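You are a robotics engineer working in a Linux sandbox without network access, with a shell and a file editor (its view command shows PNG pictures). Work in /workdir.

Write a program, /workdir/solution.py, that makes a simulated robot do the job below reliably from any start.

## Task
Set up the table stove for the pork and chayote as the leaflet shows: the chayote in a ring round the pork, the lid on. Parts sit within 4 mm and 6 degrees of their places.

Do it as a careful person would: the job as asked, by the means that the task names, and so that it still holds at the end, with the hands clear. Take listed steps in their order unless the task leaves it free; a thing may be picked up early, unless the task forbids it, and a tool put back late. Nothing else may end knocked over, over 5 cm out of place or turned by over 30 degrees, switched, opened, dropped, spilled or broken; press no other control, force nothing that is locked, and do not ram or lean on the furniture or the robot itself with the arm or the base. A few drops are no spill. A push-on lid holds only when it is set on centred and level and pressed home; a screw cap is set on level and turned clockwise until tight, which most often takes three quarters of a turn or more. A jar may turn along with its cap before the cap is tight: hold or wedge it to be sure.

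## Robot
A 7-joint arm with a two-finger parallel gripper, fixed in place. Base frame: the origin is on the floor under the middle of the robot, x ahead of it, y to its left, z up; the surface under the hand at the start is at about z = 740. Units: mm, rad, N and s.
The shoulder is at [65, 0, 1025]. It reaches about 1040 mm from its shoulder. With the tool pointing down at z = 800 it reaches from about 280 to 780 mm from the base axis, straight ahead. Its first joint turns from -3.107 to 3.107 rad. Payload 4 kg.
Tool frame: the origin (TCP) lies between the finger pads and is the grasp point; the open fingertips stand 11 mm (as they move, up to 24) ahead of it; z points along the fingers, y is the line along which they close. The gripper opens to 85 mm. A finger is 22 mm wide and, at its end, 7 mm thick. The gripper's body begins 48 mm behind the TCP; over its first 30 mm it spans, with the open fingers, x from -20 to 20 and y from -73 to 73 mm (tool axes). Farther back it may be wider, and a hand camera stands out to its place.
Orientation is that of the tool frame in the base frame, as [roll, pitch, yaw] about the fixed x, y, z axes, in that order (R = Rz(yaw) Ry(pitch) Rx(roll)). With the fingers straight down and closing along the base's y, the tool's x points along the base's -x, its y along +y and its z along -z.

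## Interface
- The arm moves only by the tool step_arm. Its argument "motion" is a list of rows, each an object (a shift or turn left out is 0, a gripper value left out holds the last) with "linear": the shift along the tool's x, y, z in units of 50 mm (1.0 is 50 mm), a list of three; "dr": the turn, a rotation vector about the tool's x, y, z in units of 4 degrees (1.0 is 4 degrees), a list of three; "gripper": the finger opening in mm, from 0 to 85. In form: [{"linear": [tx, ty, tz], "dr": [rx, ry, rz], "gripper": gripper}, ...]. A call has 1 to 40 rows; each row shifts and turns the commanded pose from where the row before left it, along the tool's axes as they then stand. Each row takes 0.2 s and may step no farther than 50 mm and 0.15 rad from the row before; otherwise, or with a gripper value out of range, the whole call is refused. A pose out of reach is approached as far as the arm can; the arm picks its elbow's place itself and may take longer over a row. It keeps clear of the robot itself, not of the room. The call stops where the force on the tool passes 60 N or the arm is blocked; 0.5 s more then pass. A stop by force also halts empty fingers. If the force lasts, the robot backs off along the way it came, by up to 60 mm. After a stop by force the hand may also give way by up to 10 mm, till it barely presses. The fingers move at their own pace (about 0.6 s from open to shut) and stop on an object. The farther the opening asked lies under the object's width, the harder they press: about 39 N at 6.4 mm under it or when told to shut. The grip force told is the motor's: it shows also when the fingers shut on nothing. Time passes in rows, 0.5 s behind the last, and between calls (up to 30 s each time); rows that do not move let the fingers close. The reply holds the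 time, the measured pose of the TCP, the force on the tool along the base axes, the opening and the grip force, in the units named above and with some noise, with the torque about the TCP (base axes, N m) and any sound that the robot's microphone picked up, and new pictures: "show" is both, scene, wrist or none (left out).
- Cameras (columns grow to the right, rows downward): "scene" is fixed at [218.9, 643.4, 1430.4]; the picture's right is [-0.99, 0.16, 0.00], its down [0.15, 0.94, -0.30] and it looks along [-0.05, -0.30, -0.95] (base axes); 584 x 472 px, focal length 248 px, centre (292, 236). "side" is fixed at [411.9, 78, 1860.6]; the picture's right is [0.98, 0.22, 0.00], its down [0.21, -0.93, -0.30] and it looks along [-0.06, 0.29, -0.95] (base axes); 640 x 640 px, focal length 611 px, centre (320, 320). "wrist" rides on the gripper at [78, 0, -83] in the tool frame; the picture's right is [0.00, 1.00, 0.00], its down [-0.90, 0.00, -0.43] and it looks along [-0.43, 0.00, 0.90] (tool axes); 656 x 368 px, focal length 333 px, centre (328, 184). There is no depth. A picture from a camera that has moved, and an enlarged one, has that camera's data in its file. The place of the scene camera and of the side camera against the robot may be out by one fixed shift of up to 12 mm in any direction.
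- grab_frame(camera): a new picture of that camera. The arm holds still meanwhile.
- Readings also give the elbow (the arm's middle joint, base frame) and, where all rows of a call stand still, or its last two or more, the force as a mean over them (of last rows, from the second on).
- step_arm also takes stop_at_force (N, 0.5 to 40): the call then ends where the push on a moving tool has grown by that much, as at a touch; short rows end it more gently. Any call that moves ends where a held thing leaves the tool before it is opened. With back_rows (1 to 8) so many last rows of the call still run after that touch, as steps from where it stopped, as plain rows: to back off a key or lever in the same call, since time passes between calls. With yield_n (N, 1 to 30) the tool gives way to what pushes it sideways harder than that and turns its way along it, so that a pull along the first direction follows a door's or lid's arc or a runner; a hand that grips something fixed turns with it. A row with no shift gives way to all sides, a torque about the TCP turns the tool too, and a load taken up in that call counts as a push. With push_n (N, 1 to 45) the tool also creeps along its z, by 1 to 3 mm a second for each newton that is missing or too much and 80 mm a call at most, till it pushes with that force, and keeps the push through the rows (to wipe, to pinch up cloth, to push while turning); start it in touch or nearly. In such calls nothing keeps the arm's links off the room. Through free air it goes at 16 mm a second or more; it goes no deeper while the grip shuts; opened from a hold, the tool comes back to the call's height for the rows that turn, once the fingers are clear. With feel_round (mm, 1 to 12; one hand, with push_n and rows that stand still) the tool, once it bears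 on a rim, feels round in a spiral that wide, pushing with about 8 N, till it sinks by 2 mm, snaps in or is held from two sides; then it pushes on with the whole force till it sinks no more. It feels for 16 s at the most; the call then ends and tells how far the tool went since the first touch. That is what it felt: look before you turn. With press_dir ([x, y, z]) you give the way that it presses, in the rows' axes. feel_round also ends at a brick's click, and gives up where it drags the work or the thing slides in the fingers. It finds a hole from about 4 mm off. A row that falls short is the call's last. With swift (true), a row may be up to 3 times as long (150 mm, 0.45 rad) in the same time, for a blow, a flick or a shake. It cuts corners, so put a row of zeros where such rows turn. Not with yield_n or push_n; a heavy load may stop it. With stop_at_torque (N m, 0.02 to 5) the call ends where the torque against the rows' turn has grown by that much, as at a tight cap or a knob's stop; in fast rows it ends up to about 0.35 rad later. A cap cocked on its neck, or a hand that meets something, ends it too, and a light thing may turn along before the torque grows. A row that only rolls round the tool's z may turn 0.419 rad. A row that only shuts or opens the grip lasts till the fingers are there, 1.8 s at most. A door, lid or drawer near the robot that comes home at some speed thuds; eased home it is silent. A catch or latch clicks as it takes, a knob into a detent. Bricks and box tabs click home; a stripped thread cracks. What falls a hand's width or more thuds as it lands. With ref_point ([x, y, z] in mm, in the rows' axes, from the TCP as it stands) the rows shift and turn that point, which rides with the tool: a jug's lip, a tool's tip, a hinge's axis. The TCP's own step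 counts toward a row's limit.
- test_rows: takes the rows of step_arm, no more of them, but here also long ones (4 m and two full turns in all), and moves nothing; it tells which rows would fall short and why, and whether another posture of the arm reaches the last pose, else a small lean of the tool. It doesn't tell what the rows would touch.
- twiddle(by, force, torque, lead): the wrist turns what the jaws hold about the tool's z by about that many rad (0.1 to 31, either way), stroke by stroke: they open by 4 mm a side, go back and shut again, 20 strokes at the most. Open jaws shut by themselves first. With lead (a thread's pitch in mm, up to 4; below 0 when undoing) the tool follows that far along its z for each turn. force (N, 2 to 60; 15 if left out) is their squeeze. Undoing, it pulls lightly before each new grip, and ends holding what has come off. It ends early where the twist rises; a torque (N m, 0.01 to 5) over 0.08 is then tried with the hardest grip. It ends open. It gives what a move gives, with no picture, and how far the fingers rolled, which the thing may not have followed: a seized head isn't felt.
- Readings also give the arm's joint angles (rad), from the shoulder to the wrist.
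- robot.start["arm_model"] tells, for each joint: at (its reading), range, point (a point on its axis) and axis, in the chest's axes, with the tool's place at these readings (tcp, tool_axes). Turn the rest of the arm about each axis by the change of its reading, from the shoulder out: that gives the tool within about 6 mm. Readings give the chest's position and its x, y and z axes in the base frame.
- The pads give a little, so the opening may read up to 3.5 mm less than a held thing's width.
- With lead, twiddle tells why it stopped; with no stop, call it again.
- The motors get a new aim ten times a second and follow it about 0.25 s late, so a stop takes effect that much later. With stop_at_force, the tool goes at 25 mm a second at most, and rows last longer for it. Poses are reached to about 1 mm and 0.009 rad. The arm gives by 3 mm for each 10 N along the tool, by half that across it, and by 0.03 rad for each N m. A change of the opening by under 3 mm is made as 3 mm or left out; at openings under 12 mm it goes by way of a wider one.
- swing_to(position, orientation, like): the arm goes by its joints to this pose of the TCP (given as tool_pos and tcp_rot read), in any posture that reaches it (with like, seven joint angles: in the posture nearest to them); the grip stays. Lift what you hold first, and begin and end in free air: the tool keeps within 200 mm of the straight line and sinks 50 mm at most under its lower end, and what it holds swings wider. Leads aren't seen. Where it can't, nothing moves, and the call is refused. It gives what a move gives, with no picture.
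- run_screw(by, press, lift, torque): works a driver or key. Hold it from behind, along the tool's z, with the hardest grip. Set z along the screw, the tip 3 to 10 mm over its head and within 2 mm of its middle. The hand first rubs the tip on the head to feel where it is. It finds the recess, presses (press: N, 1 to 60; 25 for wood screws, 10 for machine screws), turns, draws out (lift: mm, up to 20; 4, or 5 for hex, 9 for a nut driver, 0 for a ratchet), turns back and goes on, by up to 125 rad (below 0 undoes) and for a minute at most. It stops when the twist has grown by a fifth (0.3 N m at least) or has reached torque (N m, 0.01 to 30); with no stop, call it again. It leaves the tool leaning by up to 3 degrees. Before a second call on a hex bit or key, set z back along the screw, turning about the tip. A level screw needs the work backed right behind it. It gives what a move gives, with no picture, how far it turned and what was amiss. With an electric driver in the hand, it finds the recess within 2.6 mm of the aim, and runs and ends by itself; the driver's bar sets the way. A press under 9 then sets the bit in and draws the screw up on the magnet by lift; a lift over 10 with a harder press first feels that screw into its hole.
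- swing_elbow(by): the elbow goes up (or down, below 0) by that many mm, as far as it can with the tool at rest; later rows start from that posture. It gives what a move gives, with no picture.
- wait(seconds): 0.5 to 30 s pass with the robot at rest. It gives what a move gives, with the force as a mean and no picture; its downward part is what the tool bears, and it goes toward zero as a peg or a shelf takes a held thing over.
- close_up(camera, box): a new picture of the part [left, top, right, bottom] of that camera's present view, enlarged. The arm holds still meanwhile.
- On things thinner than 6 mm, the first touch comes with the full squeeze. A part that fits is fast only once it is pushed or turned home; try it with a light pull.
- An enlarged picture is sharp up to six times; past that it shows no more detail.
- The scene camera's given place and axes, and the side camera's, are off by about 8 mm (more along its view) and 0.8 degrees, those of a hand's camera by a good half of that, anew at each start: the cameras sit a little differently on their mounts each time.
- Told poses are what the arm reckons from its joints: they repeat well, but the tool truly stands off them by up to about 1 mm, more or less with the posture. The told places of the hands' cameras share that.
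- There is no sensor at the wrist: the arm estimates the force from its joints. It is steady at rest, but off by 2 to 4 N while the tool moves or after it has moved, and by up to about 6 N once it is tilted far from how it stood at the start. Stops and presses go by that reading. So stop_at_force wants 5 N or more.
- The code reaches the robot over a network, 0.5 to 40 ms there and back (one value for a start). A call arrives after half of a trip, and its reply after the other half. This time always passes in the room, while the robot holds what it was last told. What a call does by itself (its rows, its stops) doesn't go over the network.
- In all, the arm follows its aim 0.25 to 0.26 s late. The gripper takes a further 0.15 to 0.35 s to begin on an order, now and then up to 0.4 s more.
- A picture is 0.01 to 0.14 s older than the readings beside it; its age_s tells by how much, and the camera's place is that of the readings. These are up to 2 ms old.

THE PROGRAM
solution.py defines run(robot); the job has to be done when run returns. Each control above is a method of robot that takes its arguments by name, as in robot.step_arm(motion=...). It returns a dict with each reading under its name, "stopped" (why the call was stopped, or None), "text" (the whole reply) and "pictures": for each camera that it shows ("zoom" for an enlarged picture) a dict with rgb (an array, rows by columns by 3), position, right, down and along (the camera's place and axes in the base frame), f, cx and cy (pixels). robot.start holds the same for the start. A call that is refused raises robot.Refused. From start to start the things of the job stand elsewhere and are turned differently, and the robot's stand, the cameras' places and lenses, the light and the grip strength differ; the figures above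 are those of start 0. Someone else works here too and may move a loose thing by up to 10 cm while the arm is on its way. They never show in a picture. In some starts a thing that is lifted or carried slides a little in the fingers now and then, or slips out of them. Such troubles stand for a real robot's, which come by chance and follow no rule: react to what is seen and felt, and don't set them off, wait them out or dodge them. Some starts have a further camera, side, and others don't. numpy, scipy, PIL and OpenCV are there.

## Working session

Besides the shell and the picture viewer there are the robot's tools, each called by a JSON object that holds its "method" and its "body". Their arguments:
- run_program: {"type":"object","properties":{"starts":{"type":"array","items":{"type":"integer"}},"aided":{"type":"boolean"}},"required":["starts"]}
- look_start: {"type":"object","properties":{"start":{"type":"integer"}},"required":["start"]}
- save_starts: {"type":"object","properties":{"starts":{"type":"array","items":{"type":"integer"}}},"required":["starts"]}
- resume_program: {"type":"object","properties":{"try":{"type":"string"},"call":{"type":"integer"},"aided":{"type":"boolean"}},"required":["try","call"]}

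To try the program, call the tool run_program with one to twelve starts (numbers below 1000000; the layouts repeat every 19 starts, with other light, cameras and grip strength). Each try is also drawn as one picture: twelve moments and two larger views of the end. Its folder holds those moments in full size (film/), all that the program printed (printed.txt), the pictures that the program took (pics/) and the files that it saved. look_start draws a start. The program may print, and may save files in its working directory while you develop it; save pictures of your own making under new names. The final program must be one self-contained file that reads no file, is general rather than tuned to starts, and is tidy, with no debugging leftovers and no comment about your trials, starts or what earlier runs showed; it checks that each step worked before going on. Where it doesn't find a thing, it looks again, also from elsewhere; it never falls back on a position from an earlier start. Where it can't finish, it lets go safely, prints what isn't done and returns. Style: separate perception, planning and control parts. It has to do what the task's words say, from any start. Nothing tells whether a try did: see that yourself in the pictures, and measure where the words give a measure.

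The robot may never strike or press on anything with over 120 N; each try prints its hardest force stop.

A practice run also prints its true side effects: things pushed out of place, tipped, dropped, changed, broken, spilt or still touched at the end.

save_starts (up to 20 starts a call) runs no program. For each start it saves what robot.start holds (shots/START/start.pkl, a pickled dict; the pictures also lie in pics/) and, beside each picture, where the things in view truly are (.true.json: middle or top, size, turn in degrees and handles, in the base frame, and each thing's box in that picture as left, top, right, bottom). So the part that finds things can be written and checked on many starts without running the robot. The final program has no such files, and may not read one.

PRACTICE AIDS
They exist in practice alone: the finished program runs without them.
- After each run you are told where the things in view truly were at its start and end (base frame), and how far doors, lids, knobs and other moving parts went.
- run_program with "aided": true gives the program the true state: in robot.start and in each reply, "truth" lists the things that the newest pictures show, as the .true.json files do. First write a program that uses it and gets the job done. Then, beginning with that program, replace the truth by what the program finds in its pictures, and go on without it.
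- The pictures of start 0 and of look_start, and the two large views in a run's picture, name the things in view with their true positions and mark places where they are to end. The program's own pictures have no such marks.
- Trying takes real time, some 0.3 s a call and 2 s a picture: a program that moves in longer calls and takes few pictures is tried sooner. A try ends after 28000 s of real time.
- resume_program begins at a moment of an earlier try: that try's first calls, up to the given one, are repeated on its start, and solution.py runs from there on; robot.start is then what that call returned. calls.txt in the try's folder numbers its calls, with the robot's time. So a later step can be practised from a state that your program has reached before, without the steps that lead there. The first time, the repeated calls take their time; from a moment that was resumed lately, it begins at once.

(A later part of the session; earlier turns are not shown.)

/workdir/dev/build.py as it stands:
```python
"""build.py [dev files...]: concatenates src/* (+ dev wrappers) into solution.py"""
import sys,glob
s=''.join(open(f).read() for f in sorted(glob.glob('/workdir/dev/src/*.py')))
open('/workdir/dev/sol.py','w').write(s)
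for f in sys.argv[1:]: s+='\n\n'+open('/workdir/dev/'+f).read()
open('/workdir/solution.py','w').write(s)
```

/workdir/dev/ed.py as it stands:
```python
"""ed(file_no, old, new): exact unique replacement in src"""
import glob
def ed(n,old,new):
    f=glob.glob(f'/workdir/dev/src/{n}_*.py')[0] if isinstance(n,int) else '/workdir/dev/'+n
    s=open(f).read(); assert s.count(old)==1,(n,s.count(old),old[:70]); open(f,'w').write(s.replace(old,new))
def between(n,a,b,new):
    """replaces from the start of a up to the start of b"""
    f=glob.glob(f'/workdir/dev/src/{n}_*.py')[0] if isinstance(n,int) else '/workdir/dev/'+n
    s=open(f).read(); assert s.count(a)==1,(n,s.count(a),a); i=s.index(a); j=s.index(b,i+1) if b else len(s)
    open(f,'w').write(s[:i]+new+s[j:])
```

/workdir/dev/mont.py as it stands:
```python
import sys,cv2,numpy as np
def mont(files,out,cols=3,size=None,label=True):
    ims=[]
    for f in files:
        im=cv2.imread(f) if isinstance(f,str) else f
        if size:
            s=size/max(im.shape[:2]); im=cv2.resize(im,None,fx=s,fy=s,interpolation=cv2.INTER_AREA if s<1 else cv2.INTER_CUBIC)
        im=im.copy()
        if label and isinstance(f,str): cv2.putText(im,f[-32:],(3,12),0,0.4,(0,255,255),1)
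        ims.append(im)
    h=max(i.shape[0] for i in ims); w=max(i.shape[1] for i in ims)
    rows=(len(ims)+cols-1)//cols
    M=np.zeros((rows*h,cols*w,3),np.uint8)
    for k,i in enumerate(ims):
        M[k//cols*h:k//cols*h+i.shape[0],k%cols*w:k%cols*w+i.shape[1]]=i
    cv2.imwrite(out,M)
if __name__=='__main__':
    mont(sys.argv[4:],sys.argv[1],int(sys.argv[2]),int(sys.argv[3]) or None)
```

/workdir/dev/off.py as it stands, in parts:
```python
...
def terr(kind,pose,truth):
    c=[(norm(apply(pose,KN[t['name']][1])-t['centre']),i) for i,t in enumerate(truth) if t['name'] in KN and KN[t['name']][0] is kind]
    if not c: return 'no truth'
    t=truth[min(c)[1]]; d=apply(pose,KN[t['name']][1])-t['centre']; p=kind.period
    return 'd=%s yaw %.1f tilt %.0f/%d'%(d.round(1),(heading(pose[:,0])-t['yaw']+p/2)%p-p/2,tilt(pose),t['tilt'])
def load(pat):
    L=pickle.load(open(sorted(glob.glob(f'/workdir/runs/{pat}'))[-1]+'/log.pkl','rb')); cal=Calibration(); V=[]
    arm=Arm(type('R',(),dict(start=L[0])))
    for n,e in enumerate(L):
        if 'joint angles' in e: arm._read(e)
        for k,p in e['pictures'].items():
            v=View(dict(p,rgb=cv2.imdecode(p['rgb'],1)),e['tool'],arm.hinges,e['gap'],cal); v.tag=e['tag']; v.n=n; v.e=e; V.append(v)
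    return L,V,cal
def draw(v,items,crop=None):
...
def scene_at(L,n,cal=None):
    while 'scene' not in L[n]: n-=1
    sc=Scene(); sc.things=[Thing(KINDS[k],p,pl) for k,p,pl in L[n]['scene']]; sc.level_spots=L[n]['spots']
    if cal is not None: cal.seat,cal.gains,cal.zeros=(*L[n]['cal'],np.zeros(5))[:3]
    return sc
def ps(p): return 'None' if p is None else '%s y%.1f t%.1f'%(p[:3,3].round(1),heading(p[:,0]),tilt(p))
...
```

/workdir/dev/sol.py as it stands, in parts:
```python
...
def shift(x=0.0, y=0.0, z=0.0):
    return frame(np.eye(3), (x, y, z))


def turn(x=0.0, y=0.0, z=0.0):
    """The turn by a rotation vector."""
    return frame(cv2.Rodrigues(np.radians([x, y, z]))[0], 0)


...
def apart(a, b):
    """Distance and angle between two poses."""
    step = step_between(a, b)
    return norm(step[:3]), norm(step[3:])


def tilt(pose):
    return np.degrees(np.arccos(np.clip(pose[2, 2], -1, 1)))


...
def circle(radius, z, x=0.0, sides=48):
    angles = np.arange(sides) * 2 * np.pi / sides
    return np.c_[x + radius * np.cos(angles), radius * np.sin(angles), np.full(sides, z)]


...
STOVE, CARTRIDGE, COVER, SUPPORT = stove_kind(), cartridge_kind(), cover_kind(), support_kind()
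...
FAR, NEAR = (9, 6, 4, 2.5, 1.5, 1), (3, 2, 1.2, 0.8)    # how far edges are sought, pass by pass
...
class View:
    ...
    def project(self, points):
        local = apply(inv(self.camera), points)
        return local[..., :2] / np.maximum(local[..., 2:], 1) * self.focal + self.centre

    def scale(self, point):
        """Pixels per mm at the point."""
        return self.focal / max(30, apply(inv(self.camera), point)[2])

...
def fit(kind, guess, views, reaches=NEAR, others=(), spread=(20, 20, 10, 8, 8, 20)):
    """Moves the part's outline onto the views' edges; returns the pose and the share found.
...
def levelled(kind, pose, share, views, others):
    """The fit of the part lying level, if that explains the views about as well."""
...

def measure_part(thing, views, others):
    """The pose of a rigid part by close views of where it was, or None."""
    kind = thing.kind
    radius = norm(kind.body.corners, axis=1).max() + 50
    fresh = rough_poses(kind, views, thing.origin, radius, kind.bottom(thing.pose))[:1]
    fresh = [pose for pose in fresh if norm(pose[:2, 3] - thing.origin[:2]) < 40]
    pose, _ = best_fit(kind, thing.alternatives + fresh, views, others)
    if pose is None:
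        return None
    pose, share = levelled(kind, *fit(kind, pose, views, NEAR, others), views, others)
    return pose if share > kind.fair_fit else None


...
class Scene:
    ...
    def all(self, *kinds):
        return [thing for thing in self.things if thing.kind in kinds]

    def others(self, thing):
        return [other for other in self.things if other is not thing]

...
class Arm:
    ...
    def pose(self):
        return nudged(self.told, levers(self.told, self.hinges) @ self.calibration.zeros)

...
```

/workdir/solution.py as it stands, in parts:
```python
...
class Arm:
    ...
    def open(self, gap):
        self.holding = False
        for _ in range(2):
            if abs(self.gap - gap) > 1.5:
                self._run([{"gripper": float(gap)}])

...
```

```bash
cd /workdir/dev; cmp sol.py final_021.py && echo solsame; cat > c1.py <<'E'
from off import *
L,V,cal=load('022_start116')
for v in V:
    if 105<v.n<160: print(v.n,v.tag,end='; ')
print()
for n in (121,133):
    sc=scene_at(L,n,cal); vs=[v for v in V if v.n<=n][-3:]
    th=sc.all(COVER)[0]; oth=sc.others(th)
    print(n,[v.n for v in vs],ps(th.pose))
    tr=[e['truth'] for e in L[:n+1] if e.get('truth')][-1]
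    for tx,ty in ((0,0),(6,0),(-6,0),(0,6),(0,-6)):
        p,s=fit(COVER,th.pose@turn(tx,ty),vs,FAR,oth); p,s2=fit(COVER,p,vs,NEAR,oth)
        print('  ',tx,ty,ps(p),'%.2f %.2f'%(s,s2),terr(COVER,p,tr))
    p=th.pose
    for k in range(4):
        p,s=fit(COVER,p,vs,FAR,oth); print('  again',ps(p),'%.2f'%s)
    if n==121:
        p,s=fit(COVER,th.pose,vs,FAR,oth); p,s=fit(COVER,p,vs,NEAR,oth)
        cv2.imwrite('/tmp/c1.png',np.vstack([draw(v,[(COVER,p)]) for v in vs]))
E
python c1.py
```

```text
solsame
110 inspect; 112 inspect; 114 inspect; 116 inspect; 118 inspect; 121 inspect; 123 search; 125 search; 127 search; 129 inspect; 131 inspect; 133 inspect; 135 search; 137 search; 139 search; 141 inspect; 144 inspect; 146 inspect; 150 transfer; 152 transfer; 156 transfer; Traceback (most recent call last):
  File "/workdir/dev/c1.py", line 8, in <module>
    th=sc.all(COVER)[0]; oth=sc.others(th)
       ~~~~~~~~~~~~~^^^
IndexError: list index out of range
```

```bash
cd /workdir/dev; sed -i 's/sc=scene_at(L,n,cal);/sc=scene_at(L,n-3,cal);/' c1.py; python c1.py; cat logwrap.py trace.py | head -120
```

```text
110 inspect; 112 inspect; 114 inspect; 116 inspect; 118 inspect; 121 inspect; 123 search; 125 search; 127 search; 129 inspect; 131 inspect; 133 inspect; 135 search; 137 search; 139 search; 141 inspect; 144 inspect; 146 inspect; 150 transfer; 152 transfer; 156 transfer; 
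121 [116, 118, 121] [706.3 126.5 751.1] y-45.2 t9.1
   0 0 [706.9 125.5 752.6] y-45.1 t7.9 0.47 0.46 d=[ 1.1 -1.5  2.3] yaw -0.1 tilt 8/13
   6 0 [706.9 125.5 752.6] y-45.1 t7.9 0.46 0.46 d=[ 1.1 -1.5  2.3] yaw -0.1 tilt 8/13
   -6 0 [704.4 128.6 750.1] y-45.2 t11.9 0.75 0.75 d=[ 0.1 -0.1 -0.6] yaw -0.2 tilt 12/13
   0 6 [706.9 125.5 752.6] y-45.1 t7.9 0.46 0.46 d=[ 1.1 -1.5  2.3] yaw -0.1 tilt 8/13
   0 -6 [706.9 125.5 752.6] y-45.1 t7.9 0.46 0.46 d=[ 1.1 -1.5  2.3] yaw -0.1 tilt 8/13
  again [706.9 125.5 752.6] y-45.1 t7.9 0.47
  again [706.9 125.4 752.6] y-45.1 t7.9 0.47
  again [706.9 125.4 752.6] y-45.1 t7.9 0.46
  again [707.  125.5 752.6] y-45.1 t7.9 0.47
133 [129, 131, 133] [717.4 115.1 754.9] y-45.2 t7.4
   0 0 [707.9 124.4 753.9] y-45.1 t6.4 0.43 0.43 d=[ 1.5 -2.   3.7] yaw -0.1 tilt 6/13
   6 0 [707.9 124.5 753.9] y-45.1 t6.4 0.43 0.43 d=[ 1.5 -2.   3.7] yaw -0.1 tilt 6/13
   -6 0 [707.9 124.4 753.9] y-45.1 t6.4 0.43 0.43 d=[ 1.5 -2.   3.7] yaw -0.1 tilt 6/13
   0 6 [707.9 124.5 753.9] y-45.1 t6.4 0.43 0.43 d=[ 1.5 -2.   3.7] yaw -0.1 tilt 6/13
   0 -6 [707.9 124.5 753.9] y-45.1 t6.4 0.43 0.43 d=[ 1.5 -2.   3.7] yaw -0.1 tilt 6/13
  again [707.8 124.4 753.8] y-45.1 t6.4 0.43
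  again [707.8 124.4 753.9] y-45.1 t6.4 0.43
  again [707.8 124.4 753.8] y-45.1 t6.4 0.43
  again [707.8 124.4 753.9] y-45.1 t6.4 0.43
# ---- dev logging
import pickle, time, sys, io, traceback
LOG=[]; TAG=['start']; TRUTH=[None]
class Spy:
    def __init__(s,r): s._r=r; s.Refused=r.Refused; s.start=r.start; s.last=r.start; s._log('start',{},r.start)
    def _log(s,n,kw,o):
        if 'tool_pos' in o: s.last=o
        if o.get('truth'): TRUTH[0]=o['truth']
        e={k:v for k,v in o.items() if k!='pictures'}; e['tag']=TAG[0]; e['call']=n
        e['kw']={k:(len(v) if k=='motion' else v) for k,v in kw.items()}
        e['tool']=frame(Rotation.from_euler('xyz',s.last['tcp_rot']).as_matrix(),s.last['tool_pos']); e['gap']=s.last['finger_gap']
        e['pictures']={k:dict(v,rgb=cv2.imencode('.png',v['rgb'])[1]) for k,v in (o.get('pictures') or {}).items() if k in('wrist','zoom')}
        LOG.append(e)
    def __getattr__(s,n):
        def f(**kw):
            try: o=getattr(s._r,n)(**kw)
            except s.Refused as e: print('REFUSED',n,e); raise
            s._log(n,kw,o); return o
        return f
def logged(fn):
    def run(robot):
        out=sys.stdout; sys.stdout=open('dev.txt','w',buffering=1)
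        try: fn(Spy(robot))
        except Exception: print(traceback.format_exc()); raise
        finally: pickle.dump(LOG,open('log.pkl','wb')); sys.stdout.close(); sys.stdout=out
    return run
# ---- dev trace
np.set_printoptions(suppress=True,precision=1,linewidth=200)
KN={'table stove':(STOVE,(0,-7,44)),'gas cartridge':(CARTRIDGE,(0,0,0)),'cartridge cover':(COVER,(0,0,32)),'stove pan support':(SUPPORT,(0,0,21)),'brass burner head':(BURNER,(0,0,8)),'small deep pan':(PAN,(0,-67.5,31)),'raw chayote piece':(CHAYOTE,(0,0,0)),'pork collar piece':(PORK,(0,0,0))}
GAUGE=[np.eye(4)]
def gauge(ts):
    a=[]
    for t in ts:
        for u in LOG[0].get('truth') or []:
            if u['name'] in KN and KN[u['name']][0] is t.kind:
                p=apply(t.pose,KN[u['name']][1])
                if norm(p-u['centre'])<10: a.append(heading(u['centre']-SHOULDER)-heading(p-SHOULDER))
    a=np.median(a) if a else 0; GAUGE[0]=shift(*SHOULDER)@turn(z=a)@shift(*-SHOULDER); return round(a,2)
def terr(kind,pose):
    pose=GAUGE[0]@pose
    truth=TRUTH[0] or []
    c=[(norm(apply(pose,KN[t['name']][1])-t['centre']),i) for i,t in enumerate(truth) if t['name'] in KN and KN[t['name']][0] is kind]
    if not c: return ''
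    t=truth[min(c)[1]]; d=apply(pose,KN[t['name']][1])-t['centre']; p=kind.period
    return 'ERR %s yaw %.1f tilt %.0f/%d'%(d.round(1),(heading(pose[:,0])-t['yaw']+p/2)%p-p/2,tilt(pose),t['tilt'])
def ps(p): return 'None' if p is None else '%s y%.1f t%.1f'%(p[:3,3].round(1),heading(p[:,0]),tilt(p))
def say(*a): print('#%d'%(len(LOG)-1),*a)
LAST={}; JOB=[None]
def hook(owner,name,after=None,before=None,tag=False):
    f=owner[name] if isinstance(owner,dict) else getattr(owner,name)
    def g(*a,**k):
        old=TAG[0]
        if tag: TAG[0]=name
        if before: before(*a,**k)
        t0=time.process_time()
        try: r=f(*a,**k)
        except Exception as e:
            if tag: say('!!',name,'raised',repr(e),LOG[-1].get('stopped'),LOG[-1].get('finger_gap'),LOG[-1].get('gripper_force'))
            raise
        finally: TAG[0]=old
        LAST['cpu']=time.process_time()-t0
        if after: after(r,*a,**k)
        return r
    if isinstance(owner,dict): owner[name]=g
    else: setattr(owner,name,g)
def keep(): LOG[-1]['scene']=[(t.kind.name,t.pose,t.placed) for t in JOB[0].scene.things]; LOG[-1]['cal']=(JOB[0].eyes.calibration.seat,JOB[0].eyes.calibration.gains,JOB[0].eyes.calibration.zeros); LOG[-1]['spots']=list(JOB[0].scene.level_spots)
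G=globals()
hook(G,'fit',lambda r,*a,**k:LAST.update(share=r[1],pose=r[0],fits=LAST.get('fits',[])[-9:]+[r]))
hook(G,'levelled',lambda r,*a,**k:(LAST.update(share=r[1]),LAST.setdefault('shares',[]).append(int(100*r[1]))))
hook(G,'find_food',lambda r,kind,*a:(say('  find_food',kind.name,'%.2f'%r[1],ps(r[0]),terr(kind,r[0]) if r[0] is not None else ''),LAST.update(shares=LAST.pop('s0'))),lambda *a:LAST.update(s0=list(LAST.get('shares',[]))))
hook(G,'best_fit',lambda r,*a:LAST.update(best=r[1]))
hook(G,'find_part',lambda r,kind,*a:say('  find_part',kind.name,'%.2f'%LAST['best'],ps(r),terr(kind,r) if r is not None else ''))
hook(G,'plan_transfer',lambda r,sc,t,g:say('  NOPLAN',t.kind.name,ps(t.pose),len(g),'%.1fs'%LAST['cpu']) if r is None else None,lambda *a:keep())
hook(G,'plan_put',lambda r,sc,t,hold,g,goals,pl:say('  put change',None if r is None else step_between(pl,r),'hold',terr(t.kind,JOB[0].arm.pose@hold)))
hook(Job,'run',None,lambda j:JOB.__setitem__(0,j))
hook(Eyes,'_find_stove',lambda r,e,p:say('find_stove' if r else '!! find_stove','%.2f'%LAST['share']),tag=True)
hook(G,'calibrate',lambda r,ts,vs,re:say('calibrate',len(ts),gauge(ts),vs[0].calibration.deviation.round(2).tolist(),ps(ts[0].pose),terr(STOVE,ts[0].pose)))
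hook(Eyes,'sweep',tag=True)
hook(Eyes,'_stands',lambda r,e,b,v:say('  stands' if r else '!! NOT standing',b.kind.name,'%.2f'%LAST['share'],step_between(b.pose,LAST['pose'])))
hook(Eyes,'search',None,lambda e,k,near=None:(keep(),say('!! search',k.name,near)),tag=True)
hook(Eyes,'inspect_stove',lambda r,e:say('!! stove',ps(e.scene.stove.pose)),tag=True)
hook(Eyes,'inspect',lambda r,e,t:say(' inspect' if r else '!! inspect LOST',t.kind.name,LAST['shares'],ps(t.pose),terr(t.kind,t.pose)),lambda *a:(keep(),LAST.update(shares=[])),tag=True)
hook(Eyes,'inspect_food',None,lambda *a:(keep(),LAST.update(shares=[])),tag=True)
hook(G,'glimpse',lambda r,t,v,o:say('!! glimpse none') if r is None else say('  glance',t.kind.name[:7],'%.2f'%[s for p,s in LAST['fits'] if p is r][0],step_between(t.pose,r)),lambda *a:(keep(),LAST.update(fits=[])))
hook(Arm,'close',lambda r,a,g:say('  close %.1f ->'%g,a.gap,a.squeeze))
hook(Hand,'_set_down',lambda r,h,t,put:say('  set_down' if r else '!! set_down FAILED',h.arm.pose[:3,3]-put[:3,3],h.arm.gap,h.arm.squeeze,LOG[-1]['ft_force']))
hook(Hand,'transfer',lambda r,h,p:None if r else say('!! put back'),lambda h,p:say('TRANSFER',p.thing.kind.name,'cost %.1f/%.1f w %.1f open %.0f lean %.0f/%.0f reach %.0f/%.0f'%(p.cost,p.grasp.cost,p.grasp.width,p.grasp.opening,180-tilt(p.take),180-tilt(p.put),norm(wrist(p.take)),norm(wrist(p.put))),p.grasp.pose[:3,3],p.retreat),tag=True)
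def _done(r,j,p,on):
    if not on: say('!! staged',r,p.thing.kind.name,ps(p.thing.pose))
    if r and on: say(' => misfit %.1f %.1f'%misfit(p.thing,p.goals[0][1]),(inv(p.goals[0][1])@p.thing.pose)[:3,3],terr(p.thing.kind,p.thing.pose),LAST['shares'],'' if p.thing in j.scene.things else '!! LOST')
hook(Job,'_execute',_done)
_run=run
@logged
def run(robot):
    _run(robot); j=JOB[0]; keep()
    say('END t',robot.last['t'],'cpu %.0f'%time.process_time(),'pics',sum(len(e['pictures']) for e in LOG))
```

View /tmp/c1.png

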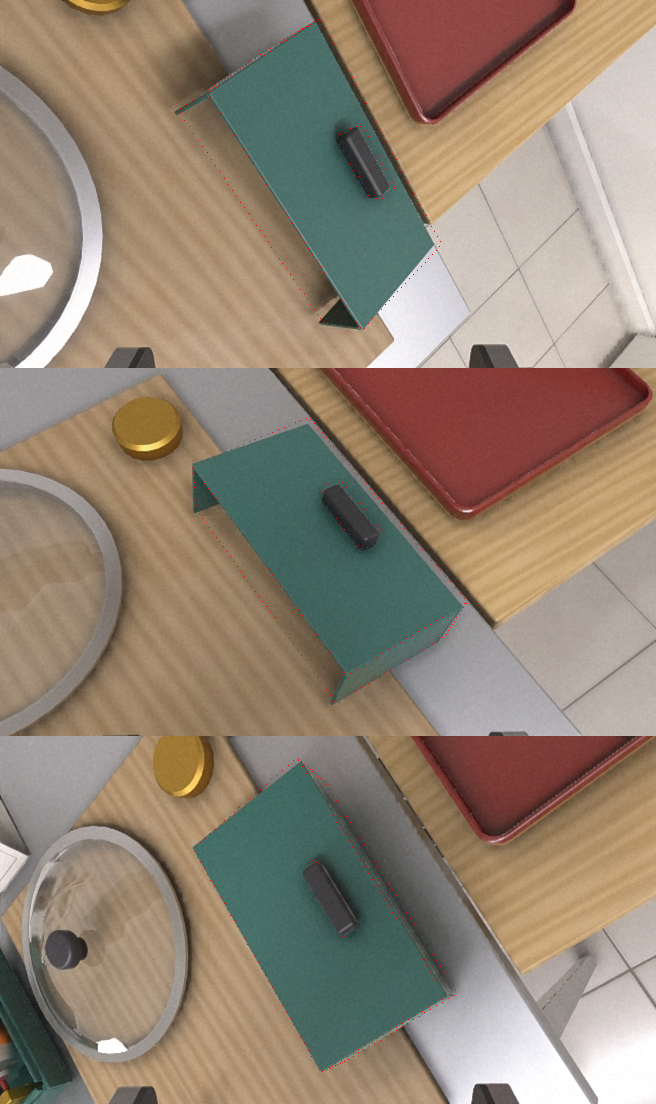

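```bash
cd /workdir/dev; cat > c2.py <<'E'
from off import *
L,V,cal=load('022_start116')
for n in (121,133,146):
    sc=scene_at(L,n-3,cal); vs=[v for v in V if v.n<=n][-3:]
    th=sc.all(COVER)[0]; oth=sc.others(th)
    tr=[e['truth'] for e in L[:n+1] if e.get('truth')][-1]
    p0,s=fit(COVER,th.pose,vs,FAR,oth); p0,s=fit(COVER,p0,vs,NEAR,oth)
    print(n,ps(p0),'%.2f'%s)
    for a in (4,6):
      for tx,ty in ((a,0),(-a,0),(0,a),(0,-a)):
        piv=shift(z=COVER.face)
        o=[]
        for g in (p0@turn(tx,ty),p0@piv@turn(tx,ty)@inv(piv)):
            p,s2=fit(COVER,g,vs,NEAR,oth); o.append('%.2f t%.1f'%(s2,tilt(p)))
        print('  ',tx,ty,o)
E
python c2.py
```

```text
121 [706.9 125.5 752.6] y-45.1 t7.9 0.46
   4 0 ['0.76 t11.9', '0.47 t7.9']
   -4 0 ['0.75 t11.9', '0.75 t11.9']
   0 4 ['0.46 t7.9', '0.76 t11.9']
   0 -4 ['0.47 t7.9', '0.46 t7.9']
   6 0 ['0.76 t11.9', '0.76 t11.9']
   -6 0 ['0.75 t11.9', '0.75 t12.0']
   0 6 ['0.44 t9.5', '0.75 t11.9']
   0 -6 ['0.47 t7.9', '0.47 t7.8']
133 [707.9 124.4 753.9] y-45.1 t6.4 0.43
   4 0 ['0.43 t6.4', '0.43 t6.4']
   -4 0 ['0.42 t6.4', '0.42 t6.4']
   0 4 ['0.43 t6.4', '0.73 t12.0']
   0 -4 ['0.43 t6.4', '0.43 t6.4']
   6 0 ['0.68 t11.8', '0.67 t11.6']
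   -6 0 ['0.64 t11.2', '0.61 t11.1']
   0 6 ['0.38 t11.1', '0.73 t12.0']
   0 -6 ['0.43 t6.4', '0.43 t6.4']
146 [704.4 128.5 749.9] y-45.2 t11.9 0.75
   4 0 ['0.76 t11.9', '0.76 t11.9']
   -4 0 ['0.76 t11.9', '0.76 t11.9']
   0 4 ['0.76 t11.9', '0.75 t11.9']
   0 -4 ['0.76 t11.9', '0.76 t11.9']
   6 0 ['0.76 t11.9', '0.76 t11.9']
   -6 0 ['0.76 t11.9', '0.76 t11.9']
   0 6 ['0.76 t11.9', '0.76 t11.9']
   0 -6 ['0.75 t11.9', '0.47 t8.6']
```

```bash
cd /workdir/dev; cp -r src src_021; python - <<'E'
from ed import *
ed(3,'''def measure_part(thing, views, others):
''','''def rocked(kind, pose, views, others):
    """The fit near the pose; tipping the part frees an outline that has caught a foreign edge."""
    face = shift(z=kind.face)
    best, best_share = fit(kind, pose, views, NEAR, others)
    for tip in circle(6, 0, sides=4):
        other, share = fit(kind, pose @ face @ turn(*tip) @ inv(face), views, NEAR, others)
        if share > best_share + 0.08:
            best, best_share = other, share
    return best, best_share


def measure_part(thing, views, others):
''')
ed(3,'''    pose, share = levelled(kind, *fit(kind, pose, views, NEAR, others), views, others)
    return pose if share > kind.fair_fit else None
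''','''    pose, share = levelled(kind, *rocked(kind, pose, views, others), views, others)
    return pose if share > kind.fair_fit else None
''')
E
cat src/*.py > sol.py
cat > c3.py <<'E'
import sys
from off import *
import sol
new=sol.rocked; old=lambda k,p,v,o: fit(k,p,v,NEAR,o)
r=sys.argv[1]
L,V,cal=load(r); cnt=0
marks=[n for n,e in enumerate(L) if 'scene' in e]+[len(L)]
for a,b in zip(marks,marks[1:]):
    vs=[v for v in V if a<v.n<=b][:3]
    if len(vs)<2 or any(v.tag!='inspect' for v in vs): continue
    sc=scene_at(L,a,cal)
    c=[t for t in sc.things if not t.kind.soft and t.kind is not STOVE]
    th=min(c,key=lambda t:sum(norm(v.project(t.middle)-v.size/2)/v.scale(t.middle) for v in vs))
    tr=[e['truth'] for e in L[:vs[-1].n+1] if e.get('truth')][-1]
    sol.rocked=old; p0=measure_part(th,vs,sc.others(th)); sol.rocked=new; t0=time.process_time(); p1=measure_part(th,vs,sc.others(th)); dt=time.process_time()-t0
    cnt+=1
    if (p0 is None)!=(p1 is None) or (p0 is not None and max(apart(p0,p1))>0.05):
        f=lambda p: 'None' if p is None else ps(p)+' '+terr(th.kind,p,tr)
        print(r,a,th.kind.name,th.placed,'\n   old',f(p0),'\n   new',f(p1))
print(r,cnt,'measurements, last %.1fs'%dt)
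E
nproc; ls -d ../runs/018_* ../runs/019_* ../runs/020_* ../runs/022_* | xargs -n1 basename | OMP_NUM_THREADS=1 timeout 560 xargs -P $(nproc) -n1 python c3.py 2>&1 | tail -80
```

```text
2
018_start14 14 measurements, last 0.8s
018_start34 13 measurements, last 0.8s
018_start35 13 measurements, last 0.8s
018_start5 12 measurements, last 0.8s
019_start38 14 measurements, last 0.8s
019_start41 12 measurements, last 0.8s
019_start42 12 measurements, last 0.9s
019_start44 15 measurements, last 0.8s
019_start47 13 measurements, last 0.8s
019_start49 12 measurements, last 0.8s
019_start50 12 measurements, last 0.8s
019_start51 16 measurements, last 0.8s
019_start55 13 measurements, last 0.8s
019_start56 13 measurements, last 0.8s
020_start76 12 measurements, last 0.9s
020_start77 14 measurements, last 0.8s
020_start78 12 measurements, last 0.8s
020_start79 12 measurements, last 0.8s
020_start80 12 measurements, last 0.8s
020_start81 12 measurements, last 0.7s
020_start82 12 measurements, last 0.7s
020_start84 13 measurements, last 0.8s
020_start83 14 measurements, last 0.7s
020_start85 12 measurements, last 0.8s
020_start92 13 measurements, last 0.8s
022_start116 114 cartridge cover False 
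   old None 
   new [704.4 128.6 750.1] y-45.2 t11.9 d=[ 0.1 -0.1 -0.6] yaw -0.2 tilt 12/13
022_start116 127 cartridge cover False 
   old None 
   new [704.6 128.2 750.4] y-45.2 t11.6 d=[-0.  -0.4 -0.2] yaw -0.2 tilt 12/13
022_start116 6 measurements, last 1.0s
```

```bash
cd /workdir/dev; python build.py; cp ../solution.py final_023.py; awk 'length>100' ../solution.py | wc -l; python -c "import ast;ast.parse(open('/workdir/solution.py').read())"; diff final_021.py ../solution.py; grep -n "truth\|pickle\| open(" ../solution.py
```

```text
0
748a749,759
> def rocked(kind, pose, views, others):
>     """The fit near the pose; tipping the part frees an outline that has caught a foreign edge."""
>     face = shift(z=kind.face)
>     best, best_share = fit(kind, pose, views, NEAR, others)
>     for tip in circle(6, 0, sides=4):
>         other, share = fit(kind, pose @ face @ turn(*tip) @ inv(face), views, NEAR, others)
>         if share > best_share + 0.08:
>             best, best_share = other, share
>     return best, best_share
> 
> 
758c769
<     pose, share = levelled(kind, *fit(kind, pose, views, NEAR, others), views, others)
---
>     pose, share = levelled(kind, *rocked(kind, pose, views, others), views, others)
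1462:    def open(self, gap):
```

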